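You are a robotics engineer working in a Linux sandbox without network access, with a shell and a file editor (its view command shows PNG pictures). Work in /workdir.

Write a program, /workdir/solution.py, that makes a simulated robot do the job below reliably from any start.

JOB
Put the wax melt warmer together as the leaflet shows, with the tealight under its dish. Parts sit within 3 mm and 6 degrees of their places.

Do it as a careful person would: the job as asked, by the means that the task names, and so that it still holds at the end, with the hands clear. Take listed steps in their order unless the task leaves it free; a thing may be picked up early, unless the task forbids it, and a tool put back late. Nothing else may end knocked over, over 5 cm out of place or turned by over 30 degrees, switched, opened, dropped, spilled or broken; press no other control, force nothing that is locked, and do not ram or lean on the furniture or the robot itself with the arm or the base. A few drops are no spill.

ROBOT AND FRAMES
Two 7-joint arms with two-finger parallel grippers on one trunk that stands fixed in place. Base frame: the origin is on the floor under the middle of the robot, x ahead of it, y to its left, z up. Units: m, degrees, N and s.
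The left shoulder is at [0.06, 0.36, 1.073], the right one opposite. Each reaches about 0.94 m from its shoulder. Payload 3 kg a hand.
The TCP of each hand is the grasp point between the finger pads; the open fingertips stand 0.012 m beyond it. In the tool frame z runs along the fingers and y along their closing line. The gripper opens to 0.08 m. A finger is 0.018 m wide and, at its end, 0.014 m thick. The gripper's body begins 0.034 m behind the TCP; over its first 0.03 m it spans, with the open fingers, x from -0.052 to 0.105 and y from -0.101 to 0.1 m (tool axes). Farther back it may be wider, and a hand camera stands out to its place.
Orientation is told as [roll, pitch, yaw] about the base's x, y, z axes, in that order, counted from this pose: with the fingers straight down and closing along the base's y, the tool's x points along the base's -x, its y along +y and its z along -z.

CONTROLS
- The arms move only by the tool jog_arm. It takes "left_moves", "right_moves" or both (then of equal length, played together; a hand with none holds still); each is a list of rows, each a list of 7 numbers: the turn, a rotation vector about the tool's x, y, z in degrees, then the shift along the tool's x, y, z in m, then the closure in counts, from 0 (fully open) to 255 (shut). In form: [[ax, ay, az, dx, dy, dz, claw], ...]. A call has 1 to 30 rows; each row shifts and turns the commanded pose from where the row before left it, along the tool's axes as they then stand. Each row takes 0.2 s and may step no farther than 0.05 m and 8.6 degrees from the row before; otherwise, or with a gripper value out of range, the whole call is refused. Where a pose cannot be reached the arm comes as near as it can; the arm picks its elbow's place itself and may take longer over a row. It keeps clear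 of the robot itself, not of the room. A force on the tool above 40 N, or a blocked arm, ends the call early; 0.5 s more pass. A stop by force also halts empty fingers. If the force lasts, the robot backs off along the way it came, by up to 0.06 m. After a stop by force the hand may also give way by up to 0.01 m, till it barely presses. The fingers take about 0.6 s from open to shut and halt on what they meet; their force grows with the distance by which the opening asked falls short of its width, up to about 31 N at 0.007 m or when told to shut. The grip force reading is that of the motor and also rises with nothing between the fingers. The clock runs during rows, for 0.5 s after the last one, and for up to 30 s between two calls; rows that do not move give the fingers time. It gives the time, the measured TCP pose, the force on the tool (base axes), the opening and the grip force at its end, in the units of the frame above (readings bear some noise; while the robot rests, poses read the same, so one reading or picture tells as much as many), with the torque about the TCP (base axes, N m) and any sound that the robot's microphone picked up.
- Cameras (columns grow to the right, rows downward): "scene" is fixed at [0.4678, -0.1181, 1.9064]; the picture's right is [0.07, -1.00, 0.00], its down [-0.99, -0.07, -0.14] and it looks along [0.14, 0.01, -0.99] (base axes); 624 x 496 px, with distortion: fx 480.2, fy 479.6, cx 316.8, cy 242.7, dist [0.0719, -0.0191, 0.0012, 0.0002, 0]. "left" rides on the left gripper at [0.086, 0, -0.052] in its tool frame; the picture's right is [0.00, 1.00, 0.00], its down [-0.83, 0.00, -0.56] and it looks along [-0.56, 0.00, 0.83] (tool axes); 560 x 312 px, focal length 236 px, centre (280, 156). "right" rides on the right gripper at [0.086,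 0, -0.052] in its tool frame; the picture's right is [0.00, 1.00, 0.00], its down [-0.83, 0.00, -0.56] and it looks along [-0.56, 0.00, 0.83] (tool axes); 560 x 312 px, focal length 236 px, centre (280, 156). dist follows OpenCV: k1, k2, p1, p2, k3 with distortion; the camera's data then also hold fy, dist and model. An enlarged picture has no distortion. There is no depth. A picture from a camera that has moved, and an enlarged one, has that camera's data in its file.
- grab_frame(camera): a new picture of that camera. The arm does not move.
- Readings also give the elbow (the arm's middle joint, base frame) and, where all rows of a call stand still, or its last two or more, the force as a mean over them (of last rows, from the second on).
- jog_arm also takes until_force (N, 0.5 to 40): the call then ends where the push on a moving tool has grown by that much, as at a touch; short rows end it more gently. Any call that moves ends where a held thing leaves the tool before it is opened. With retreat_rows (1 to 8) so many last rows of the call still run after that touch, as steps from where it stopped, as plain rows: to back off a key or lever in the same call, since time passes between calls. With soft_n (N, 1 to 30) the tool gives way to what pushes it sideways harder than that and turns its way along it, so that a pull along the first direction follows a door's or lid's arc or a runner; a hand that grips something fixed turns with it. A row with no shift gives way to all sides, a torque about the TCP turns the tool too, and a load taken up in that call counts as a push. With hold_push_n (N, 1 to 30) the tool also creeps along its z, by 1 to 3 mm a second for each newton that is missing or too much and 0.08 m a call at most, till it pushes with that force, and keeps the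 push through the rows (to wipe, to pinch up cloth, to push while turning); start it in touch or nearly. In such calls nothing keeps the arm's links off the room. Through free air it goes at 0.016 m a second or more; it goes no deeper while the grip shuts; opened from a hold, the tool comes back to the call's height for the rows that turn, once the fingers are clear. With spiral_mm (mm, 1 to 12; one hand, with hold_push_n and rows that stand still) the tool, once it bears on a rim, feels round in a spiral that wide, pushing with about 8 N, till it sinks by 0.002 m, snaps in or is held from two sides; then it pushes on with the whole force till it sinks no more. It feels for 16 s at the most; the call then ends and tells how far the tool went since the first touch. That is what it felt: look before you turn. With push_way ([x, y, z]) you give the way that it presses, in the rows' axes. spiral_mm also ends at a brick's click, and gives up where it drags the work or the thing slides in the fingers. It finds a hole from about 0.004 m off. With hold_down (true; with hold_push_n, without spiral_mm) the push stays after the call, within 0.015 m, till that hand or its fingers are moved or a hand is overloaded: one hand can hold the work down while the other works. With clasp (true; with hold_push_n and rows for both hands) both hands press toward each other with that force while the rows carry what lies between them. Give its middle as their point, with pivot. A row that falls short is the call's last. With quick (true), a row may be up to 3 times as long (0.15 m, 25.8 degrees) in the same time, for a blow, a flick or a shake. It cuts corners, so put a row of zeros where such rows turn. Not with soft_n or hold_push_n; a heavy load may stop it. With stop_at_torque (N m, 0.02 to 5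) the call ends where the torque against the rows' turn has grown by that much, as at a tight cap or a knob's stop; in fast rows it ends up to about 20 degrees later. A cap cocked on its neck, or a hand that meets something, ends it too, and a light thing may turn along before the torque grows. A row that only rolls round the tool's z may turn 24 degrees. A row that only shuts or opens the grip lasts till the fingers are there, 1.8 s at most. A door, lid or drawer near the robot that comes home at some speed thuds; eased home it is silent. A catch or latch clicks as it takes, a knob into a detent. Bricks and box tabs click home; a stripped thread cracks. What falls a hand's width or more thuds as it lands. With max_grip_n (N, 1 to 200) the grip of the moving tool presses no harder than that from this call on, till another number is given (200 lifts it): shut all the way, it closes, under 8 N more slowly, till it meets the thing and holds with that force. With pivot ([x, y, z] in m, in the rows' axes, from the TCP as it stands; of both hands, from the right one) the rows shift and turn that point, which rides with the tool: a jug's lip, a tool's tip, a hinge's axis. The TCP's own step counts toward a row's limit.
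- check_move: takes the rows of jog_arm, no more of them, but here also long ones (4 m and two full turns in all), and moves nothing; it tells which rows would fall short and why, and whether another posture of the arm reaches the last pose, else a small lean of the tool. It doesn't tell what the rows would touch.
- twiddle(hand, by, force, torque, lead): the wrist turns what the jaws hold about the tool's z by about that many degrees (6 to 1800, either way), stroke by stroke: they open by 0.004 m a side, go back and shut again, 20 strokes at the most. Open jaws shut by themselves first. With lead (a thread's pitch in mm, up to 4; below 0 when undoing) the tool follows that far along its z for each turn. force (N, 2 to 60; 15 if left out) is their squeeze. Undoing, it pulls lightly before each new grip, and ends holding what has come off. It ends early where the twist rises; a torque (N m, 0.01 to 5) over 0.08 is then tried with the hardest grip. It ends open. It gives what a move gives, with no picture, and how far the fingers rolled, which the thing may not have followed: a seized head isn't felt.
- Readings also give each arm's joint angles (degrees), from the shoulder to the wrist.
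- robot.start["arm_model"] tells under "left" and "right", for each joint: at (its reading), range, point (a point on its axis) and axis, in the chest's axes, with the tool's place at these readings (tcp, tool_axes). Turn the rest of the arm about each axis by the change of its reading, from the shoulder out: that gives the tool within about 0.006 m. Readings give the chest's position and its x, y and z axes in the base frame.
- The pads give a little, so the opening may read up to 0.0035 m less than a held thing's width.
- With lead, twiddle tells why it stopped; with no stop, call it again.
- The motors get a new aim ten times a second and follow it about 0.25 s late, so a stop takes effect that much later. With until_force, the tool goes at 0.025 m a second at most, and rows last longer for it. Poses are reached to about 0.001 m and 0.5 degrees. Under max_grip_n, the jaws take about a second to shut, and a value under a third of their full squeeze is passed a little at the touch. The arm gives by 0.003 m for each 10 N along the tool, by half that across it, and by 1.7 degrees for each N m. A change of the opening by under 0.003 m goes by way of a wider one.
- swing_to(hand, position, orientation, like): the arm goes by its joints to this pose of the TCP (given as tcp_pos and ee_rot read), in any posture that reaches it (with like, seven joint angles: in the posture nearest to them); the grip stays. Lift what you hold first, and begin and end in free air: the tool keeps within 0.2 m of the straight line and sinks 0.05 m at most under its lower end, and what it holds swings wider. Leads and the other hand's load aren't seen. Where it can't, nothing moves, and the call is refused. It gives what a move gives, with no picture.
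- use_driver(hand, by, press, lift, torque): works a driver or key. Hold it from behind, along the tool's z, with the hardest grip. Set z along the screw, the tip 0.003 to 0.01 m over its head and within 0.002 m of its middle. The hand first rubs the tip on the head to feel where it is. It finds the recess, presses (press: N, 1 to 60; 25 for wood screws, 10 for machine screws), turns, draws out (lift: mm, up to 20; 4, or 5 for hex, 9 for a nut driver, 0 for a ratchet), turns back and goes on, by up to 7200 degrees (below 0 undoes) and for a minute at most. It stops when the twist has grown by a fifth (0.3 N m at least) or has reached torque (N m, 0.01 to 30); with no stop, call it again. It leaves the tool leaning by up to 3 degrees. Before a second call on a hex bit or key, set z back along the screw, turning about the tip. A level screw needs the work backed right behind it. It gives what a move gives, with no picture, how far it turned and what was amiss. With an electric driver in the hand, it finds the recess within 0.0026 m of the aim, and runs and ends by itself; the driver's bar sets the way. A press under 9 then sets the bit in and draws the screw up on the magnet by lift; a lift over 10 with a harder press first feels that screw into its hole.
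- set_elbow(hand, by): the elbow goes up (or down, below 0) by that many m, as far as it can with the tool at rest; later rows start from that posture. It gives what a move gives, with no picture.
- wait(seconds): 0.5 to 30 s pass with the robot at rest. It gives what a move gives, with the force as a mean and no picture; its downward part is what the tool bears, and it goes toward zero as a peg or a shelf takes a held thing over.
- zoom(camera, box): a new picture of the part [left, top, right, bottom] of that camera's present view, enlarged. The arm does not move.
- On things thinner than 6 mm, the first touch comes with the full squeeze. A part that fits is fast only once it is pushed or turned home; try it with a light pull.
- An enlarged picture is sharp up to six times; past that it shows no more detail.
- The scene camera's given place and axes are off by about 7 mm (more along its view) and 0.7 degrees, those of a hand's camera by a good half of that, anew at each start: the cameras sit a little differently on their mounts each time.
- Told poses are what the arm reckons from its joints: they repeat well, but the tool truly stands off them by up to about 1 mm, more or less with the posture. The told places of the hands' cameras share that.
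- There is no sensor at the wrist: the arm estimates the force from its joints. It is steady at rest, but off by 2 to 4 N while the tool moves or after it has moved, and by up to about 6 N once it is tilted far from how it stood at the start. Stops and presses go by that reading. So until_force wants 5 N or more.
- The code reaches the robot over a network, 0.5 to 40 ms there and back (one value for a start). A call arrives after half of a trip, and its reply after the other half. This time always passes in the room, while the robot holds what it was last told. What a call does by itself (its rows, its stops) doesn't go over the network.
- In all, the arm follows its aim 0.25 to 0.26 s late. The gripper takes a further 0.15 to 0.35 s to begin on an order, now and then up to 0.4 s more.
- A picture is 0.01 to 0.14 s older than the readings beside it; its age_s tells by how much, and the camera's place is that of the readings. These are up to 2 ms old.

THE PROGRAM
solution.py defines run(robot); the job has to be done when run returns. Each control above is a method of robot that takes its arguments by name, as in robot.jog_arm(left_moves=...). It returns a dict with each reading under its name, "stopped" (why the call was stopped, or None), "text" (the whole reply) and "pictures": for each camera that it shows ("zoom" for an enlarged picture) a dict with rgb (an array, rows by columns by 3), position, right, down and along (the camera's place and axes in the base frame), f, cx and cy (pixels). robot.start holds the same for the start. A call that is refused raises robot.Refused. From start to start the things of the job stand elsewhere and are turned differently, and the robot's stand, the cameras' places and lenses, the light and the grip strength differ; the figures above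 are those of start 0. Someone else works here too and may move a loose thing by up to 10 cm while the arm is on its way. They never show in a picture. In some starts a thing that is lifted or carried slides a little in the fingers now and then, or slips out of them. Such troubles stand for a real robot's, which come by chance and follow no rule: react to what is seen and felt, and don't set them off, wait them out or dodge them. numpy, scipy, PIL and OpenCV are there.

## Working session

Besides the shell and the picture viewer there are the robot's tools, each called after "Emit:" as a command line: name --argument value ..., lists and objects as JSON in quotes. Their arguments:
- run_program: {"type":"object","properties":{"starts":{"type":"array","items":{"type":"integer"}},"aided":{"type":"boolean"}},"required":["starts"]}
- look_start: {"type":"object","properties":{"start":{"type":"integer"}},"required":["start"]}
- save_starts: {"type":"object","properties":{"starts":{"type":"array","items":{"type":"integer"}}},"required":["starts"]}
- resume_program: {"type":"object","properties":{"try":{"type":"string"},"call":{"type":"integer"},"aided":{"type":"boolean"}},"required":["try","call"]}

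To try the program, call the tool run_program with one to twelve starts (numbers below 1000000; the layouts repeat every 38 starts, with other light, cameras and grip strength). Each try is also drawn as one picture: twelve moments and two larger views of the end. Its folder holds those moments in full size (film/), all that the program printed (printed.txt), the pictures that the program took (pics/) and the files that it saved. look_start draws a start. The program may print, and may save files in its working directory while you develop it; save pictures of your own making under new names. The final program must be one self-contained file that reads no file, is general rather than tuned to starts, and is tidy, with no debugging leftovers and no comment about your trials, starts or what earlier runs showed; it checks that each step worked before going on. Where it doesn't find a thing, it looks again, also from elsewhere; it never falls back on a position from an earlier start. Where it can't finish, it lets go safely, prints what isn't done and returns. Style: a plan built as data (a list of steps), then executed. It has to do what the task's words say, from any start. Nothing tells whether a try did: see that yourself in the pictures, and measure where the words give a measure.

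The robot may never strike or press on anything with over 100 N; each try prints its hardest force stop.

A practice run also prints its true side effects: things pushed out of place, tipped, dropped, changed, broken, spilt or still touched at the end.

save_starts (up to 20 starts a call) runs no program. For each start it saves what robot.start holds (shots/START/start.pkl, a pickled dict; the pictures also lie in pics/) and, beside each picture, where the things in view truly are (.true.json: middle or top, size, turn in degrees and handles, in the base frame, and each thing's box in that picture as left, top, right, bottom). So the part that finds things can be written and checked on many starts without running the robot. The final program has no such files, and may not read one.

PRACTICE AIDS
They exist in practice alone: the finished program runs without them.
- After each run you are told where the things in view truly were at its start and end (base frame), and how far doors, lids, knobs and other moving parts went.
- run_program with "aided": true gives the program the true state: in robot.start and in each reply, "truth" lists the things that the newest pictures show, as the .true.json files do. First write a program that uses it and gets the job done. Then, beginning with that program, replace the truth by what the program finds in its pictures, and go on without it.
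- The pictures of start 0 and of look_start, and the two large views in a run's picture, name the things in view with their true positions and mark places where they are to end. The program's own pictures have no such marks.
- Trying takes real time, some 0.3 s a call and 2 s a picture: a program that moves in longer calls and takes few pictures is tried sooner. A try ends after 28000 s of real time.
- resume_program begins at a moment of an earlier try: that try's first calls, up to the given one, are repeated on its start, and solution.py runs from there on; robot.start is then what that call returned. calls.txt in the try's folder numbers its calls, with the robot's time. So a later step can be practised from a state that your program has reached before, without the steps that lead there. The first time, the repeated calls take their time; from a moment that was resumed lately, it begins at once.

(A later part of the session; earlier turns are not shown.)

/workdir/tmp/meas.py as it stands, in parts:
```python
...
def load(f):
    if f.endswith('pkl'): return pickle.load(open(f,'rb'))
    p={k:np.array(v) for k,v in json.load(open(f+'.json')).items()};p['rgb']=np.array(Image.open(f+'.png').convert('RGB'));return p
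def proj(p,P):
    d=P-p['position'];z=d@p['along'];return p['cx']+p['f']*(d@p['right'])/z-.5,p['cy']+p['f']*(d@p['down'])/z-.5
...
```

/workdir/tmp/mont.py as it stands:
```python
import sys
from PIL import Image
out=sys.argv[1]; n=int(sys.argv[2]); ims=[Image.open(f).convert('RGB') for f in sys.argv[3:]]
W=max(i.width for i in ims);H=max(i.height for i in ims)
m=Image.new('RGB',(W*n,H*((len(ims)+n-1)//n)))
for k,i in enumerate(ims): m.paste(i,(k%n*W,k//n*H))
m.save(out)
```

Emit:
run_program --starts '[0,1,3,4,6,9,10,12,24,27,28,36]' --aided true

```text
start 0: the program ran to its end; ended at 21 s after 21 calls; force stops 0; side effects: none; picture: runs/007_start0/film.png
truly, at the start (base frame, m): warmer base middle [0.644, -0.267, 0.921], turned 93.0 degrees; white tealight middle [0.76, -0.221, 0.921], turned 165.0 degrees; brass leg middle [0.534, -0.026, 0.964], turned -92.0 degrees; brass leg middle [0.532, -0.076, 0.964], turned -92.0 degrees; brass leg middle [0.531, -0.126, 0.964], turned -92.0 degrees; carrier ring middle [0.721, -0.018, 0.928], turned -87.0 degrees; melt dish middle [0.581, -0.438, 0.926], turned -38.0 degrees; leg rack middle [0.532, -0.076, 0.923], turned -92.0 degrees; ring rest middle [0.721, -0.018, 0.917], turned -87.0 degrees
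truly, at the end (base frame, m): warmer base middle [0.644, -0.267, 0.921], turned 93.0 degrees; white tealight middle [0.76, -0.221, 0.921], turned 165.0 degrees; brass leg middle [0.534, -0.026, 0.964], turned -92.0 degrees; brass leg middle [0.532, -0.076, 0.964], turned -92.0 degrees; brass leg middle [0.531, -0.126, 0.964], turned -92.0 degrees; carrier ring middle [0.721, -0.018, 0.928], turned -87.0 degrees; melt dish middle [0.581, -0.438, 0.926], turned -38.0 degrees; leg rack middle [0.532, -0.076, 0.923], turned -92.0 degrees; ring rest middle [0.721, -0.018, 0.917], turned -87.0 degrees; leaflet middle [0.951, -0.205, 1.043], turned -97.0 degrees
left t 3.1 go [0.38 0.33 1.25] err mm [ 1.3 -1.   0.1] deg [0. 0. 0.] F [-1.3 -0.9 -1.3] open 0.0799
right t 4.8 go [ 0.6111 -0.3415  1.1955] err mm [ 0.2  0.4 -0.4] deg [ 0.  -0.  -0.1] F [-1.   1.1 -2.4] open 0.0799
right t 6.3 go [ 0.5233 -0.21    1.19  ] err mm [-0.7 -1.4  0.7] deg [-0.1  -0.1   0.09] F [ 2.4  0.8 -0.6] open 0.0799
[ 0.5224 -0.2109  1.1907]
right t 8.8 go [ 0.6111 -0.0785  1.1955] err mm [-0.4  0.7  0.3] deg [-0.05  0.13 -0.19] F [-1.4  0.3  0.7] open 0.0799
right t 10.8 go [ 0.6858 -0.21    1.1923] err mm [-3.2  6.2 -0.3] deg [-0.01 -1.1  -1.3 ] F [-0.3  0.   2.1] open 0.0799
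[ 0.6825 -0.2037  1.1918]
right t 14.4 go [ 0.6188 -0.237   1.0604] err mm [-0.7 -0.1  0.6] deg [-0.06  0.08 -0.1 ] F [0.2 2.1 0. ] open 0.0799
right t 16.9 go [ 0.5828 -0.267   1.0516] err mm [ 0.8 -0.6 -0.4] deg [0.1  0.   0.32] F [-2.   0.3 -0.8] open 0.0799
[ 0.5837 -0.2675  1.0512]
right t 20.4 go [ 0.6188 -0.297   1.0604] err mm [-0.2  0.1  0.1] deg [-0.15  0.13  0.2 ] F [-0.4  1.5  0.8] open 0.0799

start 1: the program ran to its end; ended at 19 s after 21 calls; force stops 0; side effects: none; picture: runs/007_start1/film.png
truly, at the start (base frame, m): warmer base middle [0.677, -0.272, 0.921], turned -95.0 degrees; white tealight middle [0.552, -0.319, 0.921], turned -167.0 degrees; brass leg middle [0.564, 0.005, 0.964], turned -108.0 degrees; brass leg middle [0.549, -0.043, 0.964], turned -108.0 degrees; brass leg middle [0.534, -0.091, 0.964], turned -108.0 degrees; carrier ring middle [0.767, -0.077, 0.928], turned -95.0 degrees; melt dish middle [0.657, -0.424, 0.926], turned -180.0 degrees; leg rack middle [0.549, -0.043, 0.923], turned -108.0 degrees; ring rest middle [0.767, -0.077, 0.917], turned -95.0 degrees
truly, at the end (base frame, m): warmer base middle [0.677, -0.272, 0.921], turned -95.0 degrees; white tealight middle [0.552, -0.319, 0.921], turned -167.0 degrees; brass leg middle [0.564, 0.005, 0.964], turned -108.0 degrees; brass leg middle [0.549, -0.043, 0.964], turned -108.0 degrees; brass leg middle [0.534, -0.091, 0.964], turned -108.0 degrees; carrier ring middle [0.767, -0.077, 0.928], turned -95.0 degrees; melt dish middle [0.657, -0.424, 0.926], turned -180.0 degrees; ring rest middle [0.767, -0.077, 0.917], turned -95.0 degrees; leg rack middle [0.549, -0.043, 0.923], turned -108.0 degrees; leaflet middle [0.98,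 -0.181, 1.043], turned -91.0 degrees
left t 2.3 go [0.38 0.33 1.25] err mm [-0.6  1.  -0.8] deg [-0.2  0.   0. ] F [-0.7 -1.3 -1. ] open 0.08
right t 4.1 go [ 0.6111 -0.3415  1.1955] err mm [0.1 0.1 0.5] deg [-0.04  0.09  0.1 ] F [-0.3  1.3  0.2] open 0.08
right t 5.5 go [ 0.5233 -0.21    1.19  ] err mm [-0.4  0.4 -0.7] deg [-0.1  -0.2  -0.21] F [ 1.1 -0.8  0.1] open 0.08
[ 0.5233 -0.2099  1.1896]
right t 8.0 go [ 0.6111 -0.0785  1.1955] err mm [ 0.2 -0.5  0.2] deg [-0.17 -0.14 -0.19] F [-0.1  0.6 -0.1] open 0.08
right t 9.9 go [ 0.6858 -0.21    1.1923] err mm [-3.   5.6 -1.2] deg [-0.01 -0.7  -1.1 ] F [ 1.6  1.8 -1.5] open 0.08
[ 0.6823 -0.2043  1.1912]
right t 13.4 go [ 0.6518 -0.242   1.0604] err mm [-0.5 -0.3 -0.4] deg [ 0.06 -0.08  0.1 ] F [ 1.3  1.5 -1.1] open 0.08
right t 15.8 go [ 0.6158 -0.272   1.0516] err mm [0.2 0.3 0.3] deg [0.1  0.2  0.32] F [ 1.  -0.7 -0.4] open 0.08
[ 0.616  -0.2717  1.0517]
right t 19.3 go [ 0.6518 -0.302   1.0604] err mm [ 0.1 -0.4 -0.4] deg [-0.06 -0.08 -0.1 ] F [ 1.4  1.8 -1.4] open 0.08

start 3: the program ran to its end; ended at 19 s after 21 calls; force stops 0; side effects: none; picture: runs/007_start3/film.png
truly, at the start (base frame, m): warmer base middle [0.715, -0.283, 0.921], turned 99.0 degrees; white tealight middle [0.546, -0.385, 0.921], turned 50.0 degrees; brass leg middle [0.575, 0.034, 0.964], turned -97.0 degrees; brass leg middle [0.569, -0.015, 0.964], turned -97.0 degrees; brass leg middle [0.563, -0.065, 0.964], turned -97.0 degrees; carrier ring middle [0.723, -0.052, 0.928], turned -87.0 degrees; melt dish middle [0.573, -0.192, 0.926], turned 103.0 degrees; leg rack middle [0.569, -0.015, 0.923], turned -97.0 degrees; ring rest middle [0.723, -0.052, 0.917], turned -87.0 degrees
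truly, at the end (base frame, m): warmer base middle [0.715, -0.283, 0.921], turned 99.0 degrees; white tealight middle [0.546, -0.385, 0.921], turned 50.0 degrees; brass leg middle [0.575, 0.034, 0.964], turned -97.0 degrees; brass leg middle [0.569, -0.015, 0.964], turned -97.0 degrees; brass leg middle [0.563, -0.065, 0.964], turned -97.0 degrees; carrier ring middle [0.723, -0.052, 0.928], turned -87.0 degrees; melt dish middle [0.573, -0.192, 0.926], turned 103.0 degrees; leaflet middle [0.944, -0.317, 1.043], turned -79.0 degrees; ring rest middle [0.723, -0.052, 0.917], turned -87.0 degrees; leg rack middle [0.569, -0.015, 0.923], turned -97.0 degrees
left t 2.2 go [0.38 0.33 1.25] err mm [-0.5  0.2 -0.1] deg [-0.2 -0.1 -0. ] F [ 0.9 -0.7  1. ] open 0.08
right t 3.5 go [ 0.6111 -0.3415  1.1955] err mm [ 0.2 -0.  -0.2] deg [0.01 0.22 0.19] F [-1.3  0.  -0.5] open 0.08
right t 5.2 go [ 0.5233 -0.21    1.19  ] err mm [-0.5  0.9 -0.4] deg [ 0.1  -0.2  -0.39] F [-1.3 -1.  -0.9] open 0.08
[ 0.5231 -0.2097  1.1895]
right t 7.7 go [ 0.6111 -0.0785  1.1955] err mm [ 0.3 -0.2  0.1] deg [-0.17 -0.14  0.01] F [-2.4 -2.1  0. ] open 0.08
right t 9.7 go [ 0.6858 -0.21    1.1923] err mm [-3.4  5.7 -1.1] deg [-0.1  -0.7  -0.86] F [ 0.5  1.  -0.4] open 0.08
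[ 0.682  -0.2042  1.1915]
right t 13.2 go [ 0.6898 -0.253   1.0604] err mm [-0.7 -0.1  0.9] deg [-0.01 -0.14 -0.4 ] F [-0.9  0.6 -0.8] open 0.08
right t 15.7 go [ 0.6538 -0.283   1.0516] err mm [ 0.   0.1 -0.5] deg [-0.1   0.1   0.18] F [ 0.5  2.1 -0.9] open 0.08
[ 0.6537 -0.2829  1.0507]
right t 19.2 go [ 0.6898 -0.313   1.0604] err mm [ 0.6 -0.4  0.3] deg [0.19 0.23 0.4 ] F [-2.4  0.2 -1.9] open 0.08

start 4: the program ran to its end; ended at 20 s after 21 calls; force stops 0; side effects: none; picture: runs/007_start4/film.png
truly, at the start (base frame, m): warmer base middle [0.807, -0.277, 0.921], turned 35.0 degrees; white tealight middle [0.73, -0.428, 0.921], turned 150.0 degrees; brass leg middle [0.662, -0.012, 0.964], turned -86.0 degrees; brass leg middle [0.666, -0.061, 0.964], turned -86.0 degrees; brass leg middle [0.669, -0.111, 0.964], turned -86.0 degrees; carrier ring middle [0.795, -0.001, 0.928], turned -104.0 degrees; melt dish middle [0.644, -0.305, 0.926], turned -78.0 degrees; leg rack middle [0.666, -0.061, 0.923], turned -86.0 degrees; ring rest middle [0.795, -0.001, 0.917], turned -104.0 degrees
truly, at the end (base frame, m): warmer base middle [0.807, -0.277, 0.921], turned 35.0 degrees; white tealight middle [0.73, -0.428, 0.921], turned 150.0 degrees; brass leg middle [0.662, -0.012, 0.964], turned -86.0 degrees; brass leg middle [0.666, -0.061, 0.964], turned -86.0 degrees; brass leg middle [0.669, -0.111, 0.964], turned -86.0 degrees; carrier ring middle [0.795, -0.001, 0.928], turned -104.0 degrees; melt dish middle [0.644, -0.305, 0.926], turned -78.0 degrees; leaflet middle [1.013, -0.294, 1.043], turned -90.0 degrees; leg rack middle [0.666, -0.061, 0.923], turned -86.0 degrees; ring rest middle [0.795, -0.001, 0.917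], turned -104.0 degrees
left t 2.3 go [0.38 0.33 1.25] err mm [-0.9 -0.4  0.4] deg [-0.2 -0.1 -0.1] F [ 2.8 -1.1 -0.7] open 0.08
right t 4.2 go [ 0.6111 -0.3415  1.1955] err mm [ 0.5 -0.  -1.1] deg [0.1  0.27 0.08] F [-1.1  0.3  0.3] open 0.08
right t 5.8 go [ 0.5233 -0.21    1.19  ] err mm [-0.8  0.4  1.1] deg [-0.1  -0.5  -0.11] F [ 0.5  2.  -0.8] open 0.08
[ 0.5229 -0.2101  1.191 ]
right t 8.3 go [ 0.6111 -0.0785  1.1955] err mm [-0.5 -0.1 -0.3] deg [-0.05  0.13 -0.49] F [-1.7 -0.6  0.7] open 0.08
right t 10.2 go [ 0.6858 -0.21    1.1923] err mm [-2.9  7.8 -0.7] deg [-0.01 -1.   -1.2 ] F [-0.1  1.   0.5] open 0.08
[ 0.6824 -0.2019  1.1921]
right t 13.5 go [ 0.7818 -0.247   1.0604] err mm [ 0.4  0.1 -0.4] deg [-0.13  0.15  0.2 ] F [-2.3  2.6  0.5] open 0.08
right t 16.0 go [ 0.7458 -0.277   1.0516] err mm [-0.3  0.2  0.4] deg [-0.  -0.3 -0.1] F [ 0.3  0.9 -0.8] open 0.08
[ 0.7456 -0.2767  1.052 ]
right t 19.4 go [ 0.7818 -0.307   1.0604] err mm [ 0.7 -0.6 -1. ] deg [ 0.15 -0.13  0.1 ] F [-0.7  1.5 -0.6] open 0.08

start 6: the program ran to its end; ended at 21 s after 21 calls; force stops 0; side effects: none; picture: runs/007_start6/film.png
truly, at the start (base frame, m): warmer base middle [0.753, -0.245, 0.921], turned -105.0 degrees; white tealight middle [0.68, -0.524, 0.921], turned 49.0 degrees; brass leg middle [0.682, 0.056, 0.964], turned -92.0 degrees; brass leg middle [0.68, 0.006, 0.964], turned -92.0 degrees; brass leg middle [0.678, -0.044, 0.964], turned -92.0 degrees; carrier ring middle [0.839, -0.064, 0.928], turned -91.0 degrees; melt dish middle [0.826, -0.436, 0.926], turned 116.0 degrees; leg rack middle [0.68, 0.006, 0.923], turned -92.0 degrees
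truly, at the end (base frame, m): warmer base middle [0.753, -0.245, 0.921], turned -105.0 degrees; white tealight middle [0.68, -0.524, 0.921], turned 49.0 degrees; brass leg middle [0.682, 0.056, 0.964], turned -92.0 degrees; brass leg middle [0.68, 0.006, 0.964], turned -92.0 degrees; brass leg middle [0.678, -0.044, 0.964], turned -92.0 degrees; carrier ring middle [0.839, -0.064, 0.928], turned -91.0 degrees; melt dish middle [0.826, -0.436, 0.926], turned 116.0 degrees; ring rest middle [0.839, -0.064, 0.917], turned -91.0 degrees; leaflet middle [1.034, -0.267, 1.043], turned -85.0 degrees; leg rack middle [0.68, 0.006, 0.923], turned -92.0 degrees
left t 2.1 go [0.38 0.33 1.25] err mm [-0.3  0.4 -0.1] deg [-0.1  0.   0. ] F [-0.6 -1.7 -0.6] open 0.0799
right t 3.7 go [ 0.6111 -0.3415  1.1955] err mm [-0.2  0.7  0.4] deg [0.09 0.04 0.19] F [-0.7  1.2  1. ] open 0.0799
right t 5.1 go [ 0.5233 -0.21    1.19  ] err mm [ 0.7 -0.6 -1.4] deg [-0.2  -0.2  -0.31] F [ 0.6  0.7 -1. ] open 0.0799
[ 0.524  -0.2104  1.1891]
right t 8.4 go [ 0.6111 -0.0785  1.1955] err mm [ 0.2 -1.6  1. ] deg [ 0.04  0.09 -0.4 ] F [-1.3  0.2 -0.5] open 0.0799
right t 10.9 go [ 0.6858 -0.21    1.1923] err mm [-4.2  6.8 -0.7] deg [-0.38 -0.8  -0.65] F [ 0.2  0.5 -0.4] open 0.0799
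[ 0.6816 -0.2032  1.1917]
right t 15.0 go [ 0.7278 -0.215   1.0604] err mm [ 0.6  0.6 -2.1] deg [-0.05  0.22 -0.2 ] F [-0.3  0.  -0.6] open 0.0799
right t 17.5 go [ 0.6918 -0.245   1.0516] err mm [ 0.2 -0.6  0.7] deg [ 0.2  -0.2   0.04] F [-1.2  1.6 -0.7] open 0.0799
[ 0.692  -0.2456  1.0522]
right t 21.1 go [ 0.7278 -0.275   1.0604] err mm [0.2 0.7 0.3] deg [ 0.  -0.   0.1] F [-0.3  1.4 -0.6] open 0.0799

start 9: the program ran to its end; ended at 19 s after 21 calls; force stops 0; side effects: none; picture: runs/007_start9/film.png
truly, at the start (base frame, m): warmer base middle [0.826, -0.228, 0.921], turned -93.0 degrees; white tealight middle [0.679, -0.315, 0.921], turned 69.0 degrees; brass leg middle [0.7, -0.048, 0.964], turned -84.0 degrees; brass leg middle [0.704, -0.098, 0.964], turned -84.0 degrees; brass leg middle [0.709, -0.148, 0.964], turned -84.0 degrees; carrier ring middle [0.873, -0.039, 0.928], turned -94.0 degrees; melt dish middle [0.816, -0.422, 0.926], turned 3.0 degrees; leg rack middle [0.704, -0.098, 0.923], turned -84.0 degrees; ring rest middle [0.873, -0.039, 0.917], turned -94.0 degrees
truly, at the end (base frame, m): warmer base middle [0.826, -0.228, 0.921], turned -93.0 degrees; white tealight middle [0.679, -0.315, 0.921], turned 69.0 degrees; brass leg middle [0.7, -0.048, 0.964], turned -84.0 degrees; brass leg middle [0.704, -0.098, 0.964], turned -84.0 degrees; brass leg middle [0.709, -0.148, 0.964], turned -84.0 degrees; carrier ring middle [0.873, -0.039, 0.928], turned -94.0 degrees; melt dish middle [0.816, -0.422, 0.926], turned 3.0 degrees; leg rack middle [0.704, -0.098, 0.923], turned -84.0 degrees; ring rest middle [0.873, -0.039, 0.917], turned -94.0 degrees; leaflet middle [1.108, -0.329, 1.043], turned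 -85.0 degrees
left t 2.4 go [0.38 0.33 1.25] err mm [-0.2 -0.1 -0.5] deg [-0.2 -0.1 -0.1] F [-0.3  1.4  0.5] open 0.08
right t 4.0 go [ 0.6111 -0.3415  1.1955] err mm [ 0.4  0.5 -0.4] deg [0.01 0.22 0.19] F [-0.8 -0.5  0.9] open 0.08
right t 5.5 go [ 0.5233 -0.21    1.19  ] err mm [ 0.3 -0.6 -0.2] deg [-0.  -0.1 -0.6] F [-0.3 -0.8 -0.3] open 0.08
[ 0.5234 -0.2106  1.19  ]
right t 8.0 go [ 0.6111 -0.0785  1.1955] err mm [-0.8 -0.5  0.4] deg [ 0.09 -0.04 -0.11] F [-0.5 -0.5  0. ] open 0.08
right t 9.8 go [ 0.6858 -0.21    1.1923] err mm [-3.5  9.1  0.6] deg [ 0.08 -1.1  -1.24] F [-0.1 -0.2  1. ] open 0.08
[ 0.682  -0.2015  1.1925]
right t 13.2 go [ 0.8008 -0.198   1.0604] err mm [-0.5 -0.8 -0.2] deg [-0.  -0.   0.2] F [-0.8 -0.8 -0.4] open 0.08
right t 15.7 go [ 0.7648 -0.228   1.0516] err mm [0.  0.8 0.1] deg [-0.39  0.2   0.03] F [-0.2  0.5 -0.3] open 0.08
[ 0.7649 -0.2277  1.0518]
right t 19.2 go [ 0.8008 -0.258   1.0604] err mm [ 0.6 -0.1 -0.2] deg [0.13 0.15 0.1 ] F [-1.7  0.9 -0.7] open 0.08

start 10: the program ran to its end; ended at 22 s after 21 calls; force stops 0; side effects: none; picture: runs/007_start10/film.png
truly, at the start (base frame, m): warmer base middle [0.839, -0.316, 0.921], turned 11.0 degrees; white tealight middle [0.655, -0.263, 0.921], turned 14.0 degrees; brass leg middle [0.681, 0.014, 0.964], turned -88.0 degrees; brass leg middle [0.683, -0.036, 0.964], turned -88.0 degrees; brass leg middle [0.684, -0.086, 0.964], turned -88.0 degrees; carrier ring middle [0.839, -0.037, 0.928], turned -62.0 degrees; melt dish middle [0.69, -0.39, 0.926], turned 18.0 degrees; leg rack middle [0.683, -0.036, 0.923], turned -88.0 degrees
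truly, at the end (base frame, m): warmer base middle [0.839, -0.316, 0.921], turned 11.0 degrees; white tealight middle [0.655, -0.263, 0.921], turned 14.0 degrees; brass leg middle [0.681, 0.014, 0.964], turned -88.0 degrees; brass leg middle [0.683, -0.036, 0.964], turned -88.0 degrees; brass leg middle [0.684, -0.086, 0.964], turned -88.0 degrees; carrier ring middle [0.839, -0.037, 0.928], turned -62.0 degrees; melt dish middle [0.69, -0.39, 0.926], turned 18.0 degrees; leaflet middle [1.08, -0.287, 1.043], turned -89.0 degrees; ring rest middle [0.839, -0.037, 0.917], turned -62.0 degrees; leg rack middle [0.683, -0.036, 0.923], turned -88.0 degrees
left t 1.9 go [0.38 0.33 1.25] err mm [ 0.  -0.6  0.2] deg [-0.2 -0.1 -0.1] F [-0.6 -0.6 -0.9] open 0.08
right t 3.6 go [ 0.6111 -0.3415  1.1955] err mm [ 0.4 -0.   0.7] deg [ 0.01  0.22 -0.21] F [ 0.3 -1.5  0.8] open 0.08
right t 5.1 go [ 0.5233 -0.21    1.19  ] err mm [-0.6 -0.5 -1.7] deg [-0.2  -0.2  -0.11] F [ 2.6 -2.5  0.8] open 0.08
[ 0.5222 -0.21    1.1886]
right t 7.6 go [ 0.6111 -0.0785  1.1955] err mm [-0.   0.4  0.7] deg [ 0.18 -0.08 -0.12] F [ 1.1 -0.8 -1.1] open 0.08
right t 10.1 go [ 0.6858 -0.21    1.1923] err mm [-4.5  5.8 -0.4] deg [-0.29 -0.7  -1.09] F [ 1.6 -0.6  0.2] open 0.08
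[ 0.6813 -0.2042  1.1919]
right t 15.7 go [ 0.8138 -0.286   1.0604] err mm [ 0.1  0.4 -0.7] deg [-0.08 -0.06  0.  ] F [ 1.3 -0.1  0.2] open 0.08
right t 18.1 go [ 0.7778 -0.316   1.0516] err mm [ 0.  -0.4 -0.1] deg [0.2  0.1  0.24] F [ 1.8 -2.4  1.1] open 0.08
[ 0.7779 -0.3163  1.0515]
right t 21.5 go [ 0.8138 -0.346   1.0604] err mm [-0.3  0.7  0.6] deg [-0.01  0.14  0.  ] F [ 2.3 -0.8  0.5] open 0.08

start 12: the program ran to its end; ended at 19 s after 21 calls; force stops 0; side effects: none; picture: runs/007_start12/film.png
truly, at the start (base frame, m): warmer base middle [0.632, -0.251, 0.921], turned 79.0 degrees; white tealight middle [0.743, -0.52, 0.921], turned -127.0 degrees; brass leg middle [0.673, -0.005, 0.964], turned -88.0 degrees; brass leg middle [0.675, -0.055, 0.964], turned -88.0 degrees; brass leg middle [0.677, -0.105, 0.964], turned -88.0 degrees; carrier ring middle [0.877, -0.136, 0.928], turned -87.0 degrees; melt dish middle [0.848, -0.351, 0.926], turned -174.0 degrees; leg rack middle [0.675, -0.055, 0.923], turned -88.0 degrees
truly, at the end (base frame, m): warmer base middle [0.632, -0.251, 0.921], turned 79.0 degrees; white tealight middle [0.743, -0.52, 0.921], turned -127.0 degrees; brass leg middle [0.673, -0.005, 0.964], turned -88.0 degrees; brass leg middle [0.675, -0.055, 0.964], turned -88.0 degrees; brass leg middle [0.677, -0.105, 0.964], turned -88.0 degrees; carrier ring middle [0.877, -0.136, 0.928], turned -87.0 degrees; melt dish middle [0.848, -0.351, 0.926], turned -174.0 degrees; leg rack middle [0.675, -0.055, 0.923], turned -88.0 degrees; ring rest middle [0.877, -0.136, 0.917], turned -87.0 degrees
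left t 2.3 go [0.38 0.33 1.25] err mm [-0.5 -0.5  0.3] deg [-0.1 -0.1 -0.1] F [-1.9 -0.7  1.8] open 0.0799
right t 3.9 go [ 0.6111 -0.3415  1.1955] err mm [-0.2  0.8  0.3] deg [0.14 0.18 0.28] F [-1.3  0.6 -0.4] open 0.0799
right t 5.4 go [ 0.5233 -0.21    1.19  ] err mm [ 0.8 -0.1 -1. ] deg [ 0.1  -0.3  -0.19] F [-1.9 -0.4  1.8] open 0.0799
[ 0.5245 -0.2105  1.1892]
right t 7.9 go [ 0.6111 -0.0785  1.1955] err mm [-1.2  0.2 -0.5] deg [-0.32  0.26 -0.06] F [-1.2  0.9 -0.1] open 0.0799
right t 9.7 go [ 0.6858 -0.21    1.1923] err mm [-2.6  6.5  0.2] deg [ 0.46 -1.   -1.08] F [-0.7  0.1 -0.2] open 0.0799
[ 0.683  -0.2027  1.1916]
right t 13.5 go [ 0.6068 -0.221   1.0604] err mm [-0.5 -0.9  0.4] deg [-0.42  0.04 -0.  ] F [-0.4  1.   0.7] open 0.0799
right t 15.9 go [ 0.5708 -0.251   1.0516] err mm [ 0.1 -0.1  0.2] deg [ 0.  -0.2  0.2] F [-0.4  0.1  1. ] open 0.0799
[ 0.5709 -0.251   1.0517]
right t 19.3 go [ 0.6068 -0.281   1.0604] err mm [ 0.6 -0.2  0.2] deg [0.35 0.1  0.2 ] F [-1.2  0.4  0.1] open 0.0799

start 24: the program ran to its end; ended at 19 s after 21 calls; force stops 0; side effects: none; picture: runs/007_start24/film.png
truly, at the start (base frame, m): warmer base middle [0.827, -0.281, 0.921], turned -6.0 degrees; white tealight middle [0.688, -0.323, 0.921], turned 178.0 degrees; brass leg middle [0.672, -0.054, 0.964], turned -88.0 degrees; brass leg middle [0.673, -0.104, 0.964], turned -88.0 degrees; brass leg middle [0.675, -0.154, 0.964], turned -88.0 degrees; carrier ring middle [0.802, -0.083, 0.928], turned -87.0 degrees; melt dish middle [0.756, -0.456, 0.926], turned -15.0 degrees
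truly, at the end (base frame, m): warmer base middle [0.827, -0.281, 0.921], turned -6.0 degrees; white tealight middle [0.688, -0.323, 0.921], turned 178.0 degrees; brass leg middle [0.672, -0.054, 0.964], turned -88.0 degrees; brass leg middle [0.673, -0.104, 0.964], turned -88.0 degrees; brass leg middle [0.675, -0.154, 0.964], turned -88.0 degrees; carrier ring middle [0.802, -0.083, 0.928], turned -87.0 degrees; melt dish middle [0.756, -0.456, 0.926], turned -15.0 degrees; leaflet middle [1.044, -0.252, 1.043], turned -100.0 degrees; ring rest middle [0.802, -0.083, 0.917], turned -87.0 degrees; leg rack middle [0.673, -0.104, 0.923], turned -88.0 degrees
left t 1.5 go [0.38 0.33 1.25] err mm [-0.8 -0.2 -0.1] deg [ 0.1  0.1 -0. ] F [-0.8 -0.9 -1.5] open 0.0799
right t 3.3 go [ 0.6111 -0.3415  1.1955] err mm [-0.2 -0.1 -0.1] deg [-0.13  0.27 -0.  ] F [-0.1 -0.3  1.4] open 0.0799
right t 4.7 go [ 0.5233 -0.21    1.19  ] err mm [-0.1  0.  -1.3] deg [-0.1  -0.2  -0.11] F [-0.8 -1.   0.5] open 0.0799
[ 0.5232 -0.2103  1.1895]
right t 7.2 go [ 0.6111 -0.0785  1.1955] err mm [0.1 0.4 0.4] deg [ 0.01 -0.22 -0.21] F [-0.8 -0.6  0.2] open 0.0799
right t 9.2 go [ 0.6858 -0.21    1.1923] err mm [-3.   6.4 -0.8] deg [ 0.08 -0.8  -1.44] F [-1.4 -1.3  1.1] open 0.0799
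[ 0.6823 -0.2037  1.1917]
right t 12.5 go [ 0.8018 -0.251   1.0604] err mm [0.1 0.9 0.8] deg [-0.  -0.   0.2] F [-0.2 -0.2  0.1] open 0.0799
right t 14.9 go [ 0.7658 -0.281   1.0516] err mm [ 0.2 -0.1 -0.1] deg [ 0.1  -0.    0.02] F [ 0.6 -0.9  0.5] open 0.0799
[ 0.7655 -0.282   1.0514]
right t 18.4 go [ 0.8018 -0.311   1.0604] err mm [-0.3  0.4  0.3] deg [-0.33 -0.24  0.19] F [-0.7 -1.2  0.2] open 0.0799

start 27: the program ran to its end; ended at 21 s after 21 calls; force stops 0; side effects: none; picture: runs/007_start27/film.png
truly, at the start (base frame, m): warmer base middle [0.596, -0.33, 0.921], turned 180.0 degrees; white tealight middle [0.608, -0.479, 0.921], turned -22.0 degrees; brass leg middle [0.557, -0.096, 0.964], turned -78.0 degrees; brass leg middle [0.568, -0.145, 0.964], turned -78.0 degrees; brass leg middle [0.579, -0.193, 0.964], turned -78.0 degrees; carrier ring middle [0.719, -0.006, 0.928], turned -107.0 degrees; melt dish middle [0.727, -0.168, 0.926], turned -20.0 degrees; leg rack middle [0.568, -0.145, 0.923], turned -78.0 degrees; ring rest middle [0.719, -0.006, 0.917], turned -107.0 degrees
truly, at the end (base frame, m): warmer base middle [0.596, -0.33, 0.921], turned 180.0 degrees; white tealight middle [0.608, -0.479, 0.921], turned -22.0 degrees; brass leg middle [0.557, -0.096, 0.964], turned -78.0 degrees; brass leg middle [0.568, -0.145, 0.964], turned -78.0 degrees; brass leg middle [0.579, -0.193, 0.964], turned -78.0 degrees; carrier ring middle [0.719, -0.006, 0.928], turned -107.0 degrees; melt dish middle [0.727, -0.168, 0.926], turned -20.0 degrees; leg rack middle [0.568, -0.145, 0.923], turned -78.0 degrees; ring rest middle [0.719, -0.006, 0.917], turned -107.0 degrees; leaflet middle [0.956, -0.214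, 1.043], turned -91.0 degrees
left t 2.4 go [0.38 0.33 1.25] err mm [-0.1 -0.1 -0.2] deg [-0.2 -0.1 -0.1] F [ 0.5 -1.3 -1.1] open 0.08
right t 4.2 go [ 0.6111 -0.3415  1.1955] err mm [ 0.5  0.9 -0.5] deg [-0.08  0.18  0.1 ] F [ 0.8 -0.5 -0.2] open 0.08
right t 6.0 go [ 0.5233 -0.21    1.19  ] err mm [-0.5 -0.8  0.2] deg [-0.1  -0.2  -0.21] F [ 0.  -0.4 -0.1] open 0.08
[ 0.523  -0.2108  1.1902]
right t 8.7 go [ 0.6111 -0.0785  1.1955] err mm [0.1 0.2 0.2] deg [ 0.17  0.14 -0.01] F [-0.5  0.4 -1. ] open 0.08
right t 10.9 go [ 0.6858 -0.21    1.1923] err mm [-3.3  5.3 -0.1] deg [-0.1  -1.   -1.06] F [-0.4  0.2  1.1] open 0.08
[ 0.6815 -0.2047  1.1921]
right t 14.6 go [ 0.5708 -0.3     1.0604] err mm [-0.4  0.3  0.1] deg [ 0.01  0.14 -0.3 ] F [ 0.3 -1.  -0.4] open 0.08
right t 17.0 go [ 0.5348 -0.33    1.0516] err mm [ 0.4 -0.6  0.2] deg [-0.1  -0.1   0.28] F [ 0.1 -0.2  0.2] open 0.08
[ 0.5351 -0.3304  1.0519]
right t 20.6 go [ 0.5708 -0.36    1.0604] err mm [ 0.5  0.1 -0.1] deg [ 0. -0. -0.] F [ 1.2  0.1 -1.6] open 0.08

start 28: the program ran to its end; ended at 20 s after 21 calls; force stops 0; side effects: none; picture: runs/007_start28/film.png
truly, at the start (base frame, m): warmer base middle [0.703, -0.294, 0.921], turned 163.0 degrees; white tealight middle [0.913, -0.291, 0.921], turned -39.0 degrees; brass leg middle [0.656, -0.013, 0.964], turned -88.0 degrees; brass leg middle [0.658, -0.063, 0.964], turned -88.0 degrees; brass leg middle [0.66, -0.113, 0.964], turned -88.0 degrees; carrier ring middle [0.818, -0.047, 0.928], turned -120.0 degrees; melt dish middle [0.686, -0.465, 0.926], turned -143.0 degrees; leg rack middle [0.658, -0.063, 0.923], turned -88.0 degrees; ring rest middle [0.818, -0.047, 0.917], turned -120.0 degrees
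truly, at the end (base frame, m): warmer base middle [0.703, -0.294, 0.921], turned 163.0 degrees; white tealight middle [0.913, -0.291, 0.921], turned -39.0 degrees; brass leg middle [0.656, -0.013, 0.964], turned -88.0 degrees; brass leg middle [0.658, -0.063, 0.964], turned -88.0 degrees; brass leg middle [0.66, -0.113, 0.964], turned -88.0 degrees; carrier ring middle [0.818, -0.047, 0.928], turned -120.0 degrees; melt dish middle [0.686, -0.465, 0.926], turned -143.0 degrees; leg rack middle [0.658, -0.063, 0.923], turned -88.0 degrees; ring rest middle [0.818, -0.047, 0.917], turned -120.0 degrees; leaflet middle [1.055, -0.309, 1.043], turned -89.0 degrees
left t 2.4 go [0.38 0.33 1.25] err mm [-0.2 -0.4  0. ] deg [-0.2 -0.1 -0. ] F [-0.2 -0.8  0.3] open 0.0799
right t 4.1 go [ 0.6111 -0.3415  1.1955] err mm [-0.4  0.2  0.5] deg [-0.08  0.18  0.2 ] F [-0.2  0.4  1.8] open 0.0799
right t 5.5 go [ 0.5233 -0.21    1.19  ] err mm [ 1.   0.3 -1.3] deg [-0.3  -0.2  -0.42] F [1.  0.4 0.2] open 0.0799
[ 0.5242 -0.2096  1.1889]
right t 8.0 go [ 0.6111 -0.0785  1.1955] err mm [ 0.7 -0.2  0.4] deg [-0.04 -0.09 -0.2 ] F [ 0.9 -0.5  1.1] open 0.0799
right t 9.9 go [ 0.6858 -0.21    1.1923] err mm [-3.2  3.6 -0.9] deg [ 0.18 -0.6  -0.87] F [ 0.4 -0.3  0.2] open 0.0799
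[ 0.6819 -0.2063  1.1913]
right t 13.4 go [ 0.6778 -0.264   1.0604] err mm [0.3 0.3 0.6] deg [ 0.28 -0.03 -0.2 ] F [ 0.5 -0.2  0. ] open 0.0799
right t 15.9 go [ 0.6418 -0.294   1.0516] err mm [ 0.1 -0.1  0.1] deg [-0.49 -0.1   0.41] F [-0.1  1.3 -0.4] open 0.0799
[ 0.6421 -0.2949  1.0515]
right t 19.4 go [ 0.6778 -0.324   1.0604] err mm [-0.1  0.3 -0.2] deg [ 0.22 -0.05  0.1 ] F [ 0.5  0.7 -0.4] open 0.0799

start 36: the program ran to its end; ended at 20 s after 21 calls; force stops 0; side effects: none; picture: runs/007_start36/film.png
truly, at the start (base frame, m): warmer base middle [0.675, -0.357, 0.921], turned 175.0 degrees; white tealight middle [0.64, -0.518, 0.921], turned 36.0 degrees; brass leg middle [0.58, -0.056, 0.964], turned -92.0 degrees; brass leg middle [0.578, -0.106, 0.964], turned -92.0 degrees; brass leg middle [0.577, -0.156, 0.964], turned -92.0 degrees; carrier ring middle [0.792, -0.039, 0.928], turned -81.0 degrees; melt dish middle [0.744, -0.192, 0.926], turned -80.0 degrees; leg rack middle [0.578, -0.106, 0.923], turned -92.0 degrees; ring rest middle [0.792, -0.039, 0.917], turned -81.0 degrees
truly, at the end (base frame, m): warmer base middle [0.675, -0.357, 0.921], turned 175.0 degrees; white tealight middle [0.64, -0.518, 0.921], turned 36.0 degrees; brass leg middle [0.58, -0.056, 0.964], turned -92.0 degrees; brass leg middle [0.578, -0.106, 0.964], turned -92.0 degrees; brass leg middle [0.577, -0.156, 0.964], turned -92.0 degrees; carrier ring middle [0.792, -0.039, 0.928], turned -81.0 degrees; melt dish middle [0.744, -0.192, 0.926], turned -80.0 degrees; leg rack middle [0.578, -0.106, 0.923], turned -92.0 degrees; leaflet middle [0.984, -0.163, 1.043], turned -92.0 degrees; ring rest middle [0.792, -0.039, 0.917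], turned -81.0 degrees
left t 2.3 go [0.38 0.33 1.25] err mm [0.  0.8 0. ] deg [-0.2  0.  -0.1] F [-0.2  1.  -1.1] open 0.0801
right t 4.2 go [ 0.6111 -0.3415  1.1955] err mm [-0.5  0.2  0.5] deg [-0.04  0.09  0.4 ] F [-1.1 -0.9 -0.2] open 0.0801
right t 5.7 go [ 0.5233 -0.21    1.19  ] err mm [ 0.7  1.  -0.3] deg [-0.2  -0.4  -0.51] F [-0.2 -1.4 -1.4] open 0.0801
[ 0.5244 -0.2091  1.1898]
right t 8.2 go [ 0.6111 -0.0785  1.1955] err mm [-0.3 -0.7  0.1] deg [-0.04 -0.09 -0.2 ] F [ 0.9 -0.9 -0.6] open 0.0801
right t 9.9 go [ 0.6858 -0.21    1.1923] err mm [-3.9  6.5  0.8] deg [-0.2  -1.1  -1.33] F [-0.7 -1.2  1. ] open 0.0801
[ 0.6814 -0.2033  1.1917]
right t 13.7 go [ 0.6498 -0.327   1.0604] err mm [ 0.8  0.4 -0.3] deg [ 0.14 -0.01  0.3 ] F [ 0.9 -1.6 -1.9] open 0.0801
right t 16.1 go [ 0.6138 -0.357   1.0516] err mm [-0.5  0.   0.1] deg [-0.29 -0.2  -0.16] F [-0.2 -0.2 -0.6] open 0.0801
[ 0.6134 -0.3569  1.0514]
right t 19.5 go [ 0.6498 -0.387   1.0604] err mm [ 0.8 -0.4  0.8] deg [0.41 0.18 0.21] F [ 0.1  0.2 -1.7] open 0.0801
```

```bash
cd /workdir; ls runs
```

```text
003_start2
004_start2
005_start2
006_start2
007_start0
007_start1
007_start10
007_start12
007_start24
007_start27
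007_start28
007_start3
007_start36
007_start4
007_start6
007_start9
```

```bash
cd /workdir/runs; python3 /workdir/tmp/mont.py /workdir/tmp/a.png 3 007_start9/v{0,1,2}.png 007_start3/v{0,1,2}.png 007_start28/{v1,v4,z5}.png 007_start36/{v1,v6,z4}.png
```

```text
(no output)
```

View /workdir/tmp/a.png

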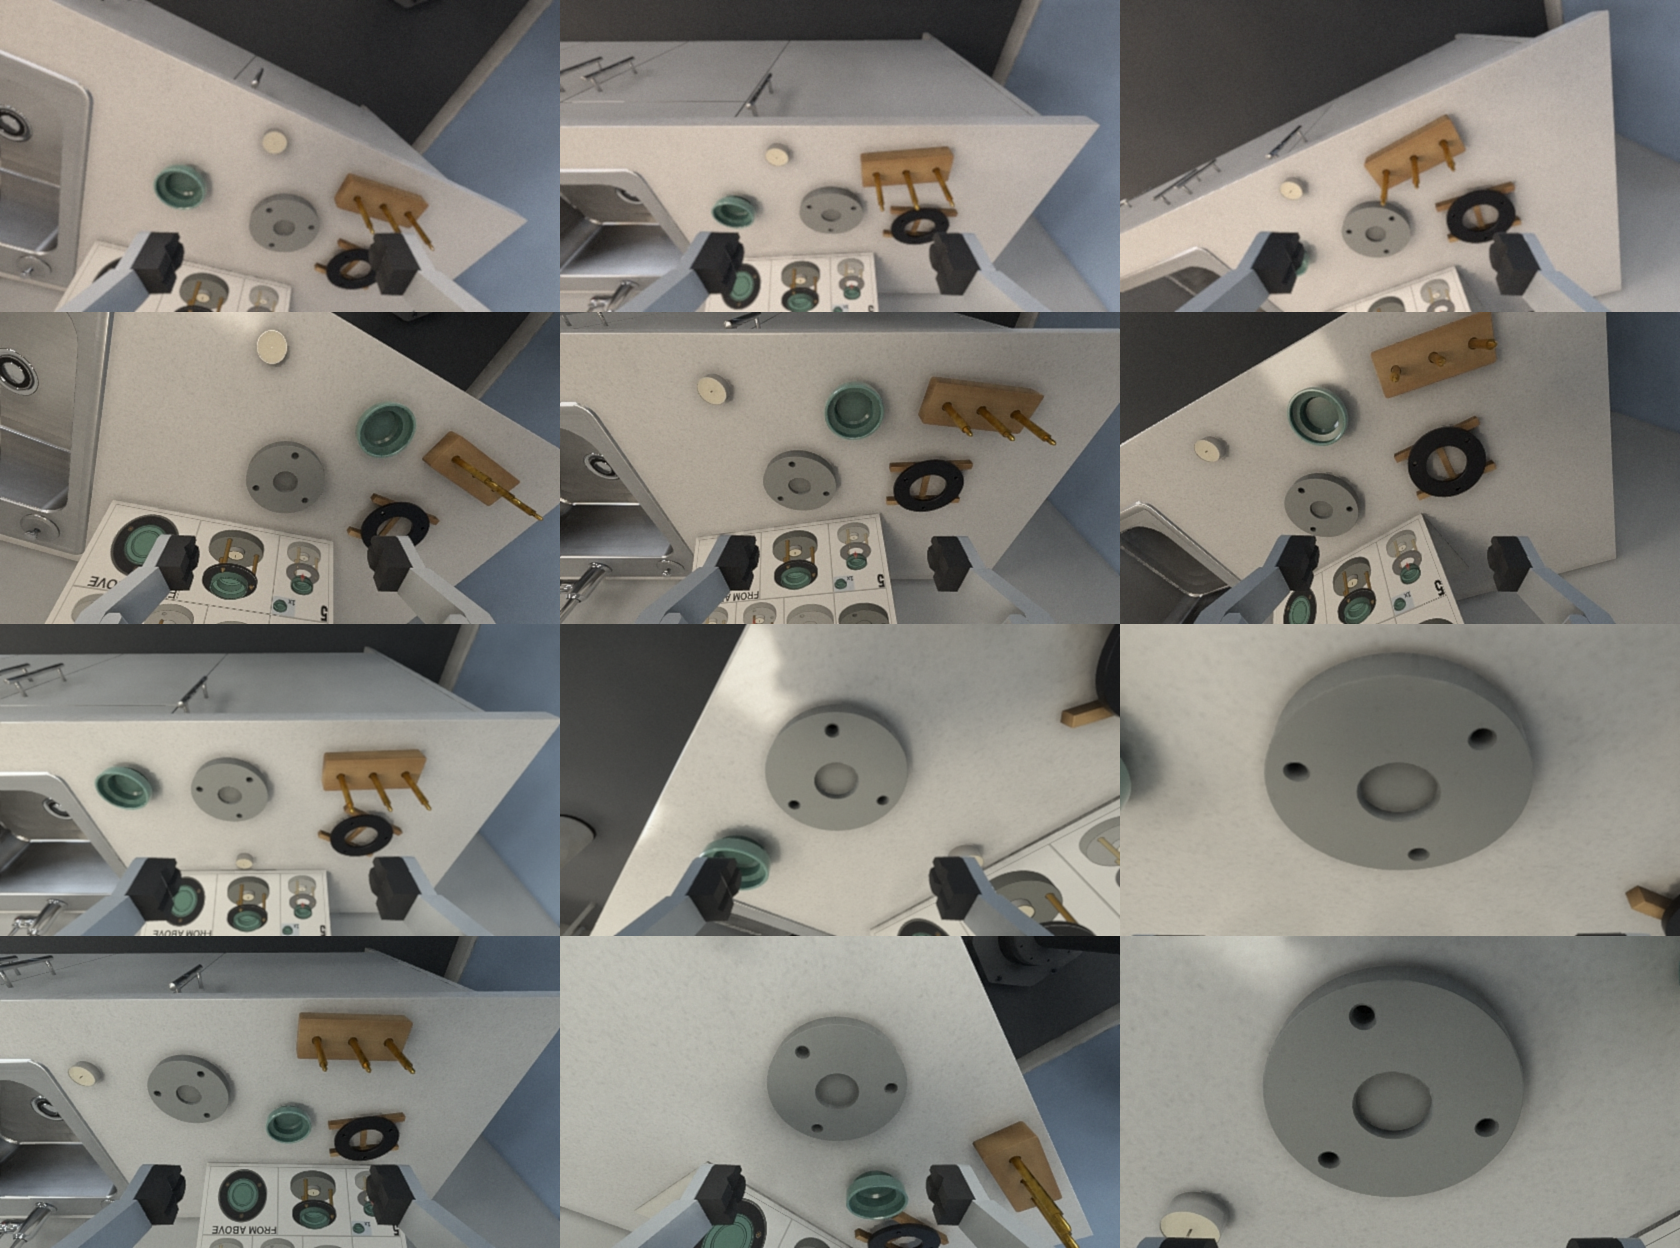

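```bash
cd /workdir; cat > tmp/col.py <<'E'
import pickle,glob,numpy as np,cv2,sys
sys.path.insert(0,'tmp')
from meas import proj
from PIL import Image
S={}
for D in sorted(glob.glob('runs/007*')):
  W=[]
  for v in ['v0','v1','v2','v3','v4','v5','v6','z5']:
    p=pickle.load(open(f'{D}/{v}.pkl','rb'));im=cv2.GaussianBlur(p['rgb'].astype('f4'),(0,0),.7)+6
    L=np.log(im);ch=np.stack([L[...,0]-L[...,1],L[...,1]-L[...,2],np.log(im.mean(2))],-1)
    lo,hi=np.percentile(ch[...,2],[60,95]);w=np.median(ch[(ch[...,2]>lo)&(ch[...,2]<hi)],0);ch-=w;ch[...,2]=np.exp(ch[...,2]);W.append(w)
    for t in p['truth']:
        c=np.array(t['centre']);n=t['name'];a=np.linspace(0,6.28,40);e=np.c_[np.cos(a),np.sin(a),0*a]
        P={'warmer base':c+[0,0,.011]+.035*e,'white tealight':c+[0,0,.005]+.008*e,'carrier ring':c+[0,0,.004]+.045*e,'melt dish':c+[0,0,.01]+.03*e,'leg rack':c+[0,0,.013]+.02*e,'brass leg':c+np.linspace(-.02,.03,40)[:,None]*[0,0,1]}.get(n)
        if P is None: continue
        for n,P in [(n,P)]+([('near '+n[-4:],c*[1,1,0]+[0,0,.91]+(t['size'][0]/2+.015)*e)] if 'base' in n or 'tea' in n else []):
          u,vv=proj(p,P);ok=(u>6)&(u<553)&(vv>1)&(vv<225)
          if ok.sum()<20: continue
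          u=u[ok].round().astype(int);vv=vv[ok].round().astype(int)
          if 'brass' in n:
            c_=np.stack([ch[vv,u+k] for k in range(-5,6)]);x=c_[c_[...,1].argmax(0),np.arange(len(u))]
          else: x=ch[vv,u]
          S.setdefault(n,[]).append(x)
  W=np.array(W);print(D[-7:],W[:,:2].mean(0).round(3),W[:,:2].std(0).round(3),np.exp(W[:,2]).round())
for n,x in S.items():
    x=np.vstack(x);print(n.ljust(15),*[np.percentile(x[:,k],[2,10,50,90,98]).round(2) for k in range(3)])
p=pickle.load(open('runs/005_start2/fingers.pkl','rb'))
ims=[pickle.load(open(f'runs/007_start{s}/v2.pkl','rb'))['rgb'][215:312,360:480] for s in (3,28)]
Image.fromarray(np.hstack([(255*(cv2.resize(i,None,fx=6,fy=6,interpolation=cv2.INTER_CUBIC)/255)**.6).astype('u1') for i in ims])).save('tmp/a.png')
E
python3 tmp/col.py
```

```text
_start0 [0.031 0.078] [0.002 0.002] [180. 164. 157. 172. 176. 169. 159. 169.]
_start1 [0.033 0.109] [0.001 0.001] [182. 192. 170. 200. 189. 199. 194. 187.]
start10 [0.067 0.107] [0.003 0.005] [183. 180. 171. 184. 196. 193. 194. 169.]
start12 [0.036 0.056] [0.003 0.005] [143. 142. 125. 134. 132. 148. 145. 147.]
start24 [0.055 0.135] [0.003 0.005] [179. 165. 167. 183. 193. 180. 187. 187.]
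start27 [0.049 0.075] [0.002 0.002] [159. 157. 149. 163. 184. 168. 179. 152.]
start28 [0.023 0.068] [0.003 0.005] [174. 175. 173. 186. 184. 205. 204. 177.]
_start3 [0.052 0.085] [0.001 0.002] [166. 162. 148. 167. 165. 164. 173. 169.]
start36 [-0.003  0.044] [0.003 0.003] [194. 159. 164. 169. 185. 173. 184. 180.]
_start4 [0.063 0.072] [0.003 0.005] [191. 178. 174. 188. 221. 207. 195. 204.]
_start6 [0.041 0.071] [0.002 0.004] [190. 171. 185. 181. 203. 174. 174. 181.]
_start9 [0.063 0.066] [0.005 0.008] [175. 178. 185. 186. 188. 188. 189. 183.]
warmer base     [-0.04 -0.03 -0.02 -0.01 -0.  ] [-0.02 -0.01  0.01  0.02  0.03] [0.57 0.6  0.69 0.78 0.81]
near base       [-0.04 -0.03 -0.    0.01  0.01] [-0.05 -0.03  0.    0.01  0.02] [0.54 0.64 0.87 1.02 1.11]
white tealight  [0.01 0.02 0.03 0.04 0.04] [0.07 0.08 0.09 0.11 0.11] [0.85 0.97 1.06 1.14 1.18]
near ight       [-0.01 -0.    0.    0.01  0.03] [-0.01 -0.01  0.    0.02  0.09] [0.74 0.87 1.   1.1  1.19]
brass leg       [0.21 0.24 0.32 0.39 0.42] [0.42 0.65 0.88 1.12 1.27] [0.28 0.32 0.41 0.49 0.54]
carrier ring    [-0.12 -0.08 -0.04  0.    0.03] [-0.17 -0.14 -0.08 -0.04 -0.  ] [0.15 0.16 0.19 0.22 0.25]
melt dish       [-0.37 -0.31 -0.23 -0.17 -0.09] [0.   0.02 0.05 0.07 0.08] [0.25 0.33 0.47 0.63 0.77]
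leg rack        [0.17 0.18 0.2  0.24 0.36] [0.26 0.28 0.32 0.65 0.97] [0.36 0.44 0.55 0.67 0.72]
```

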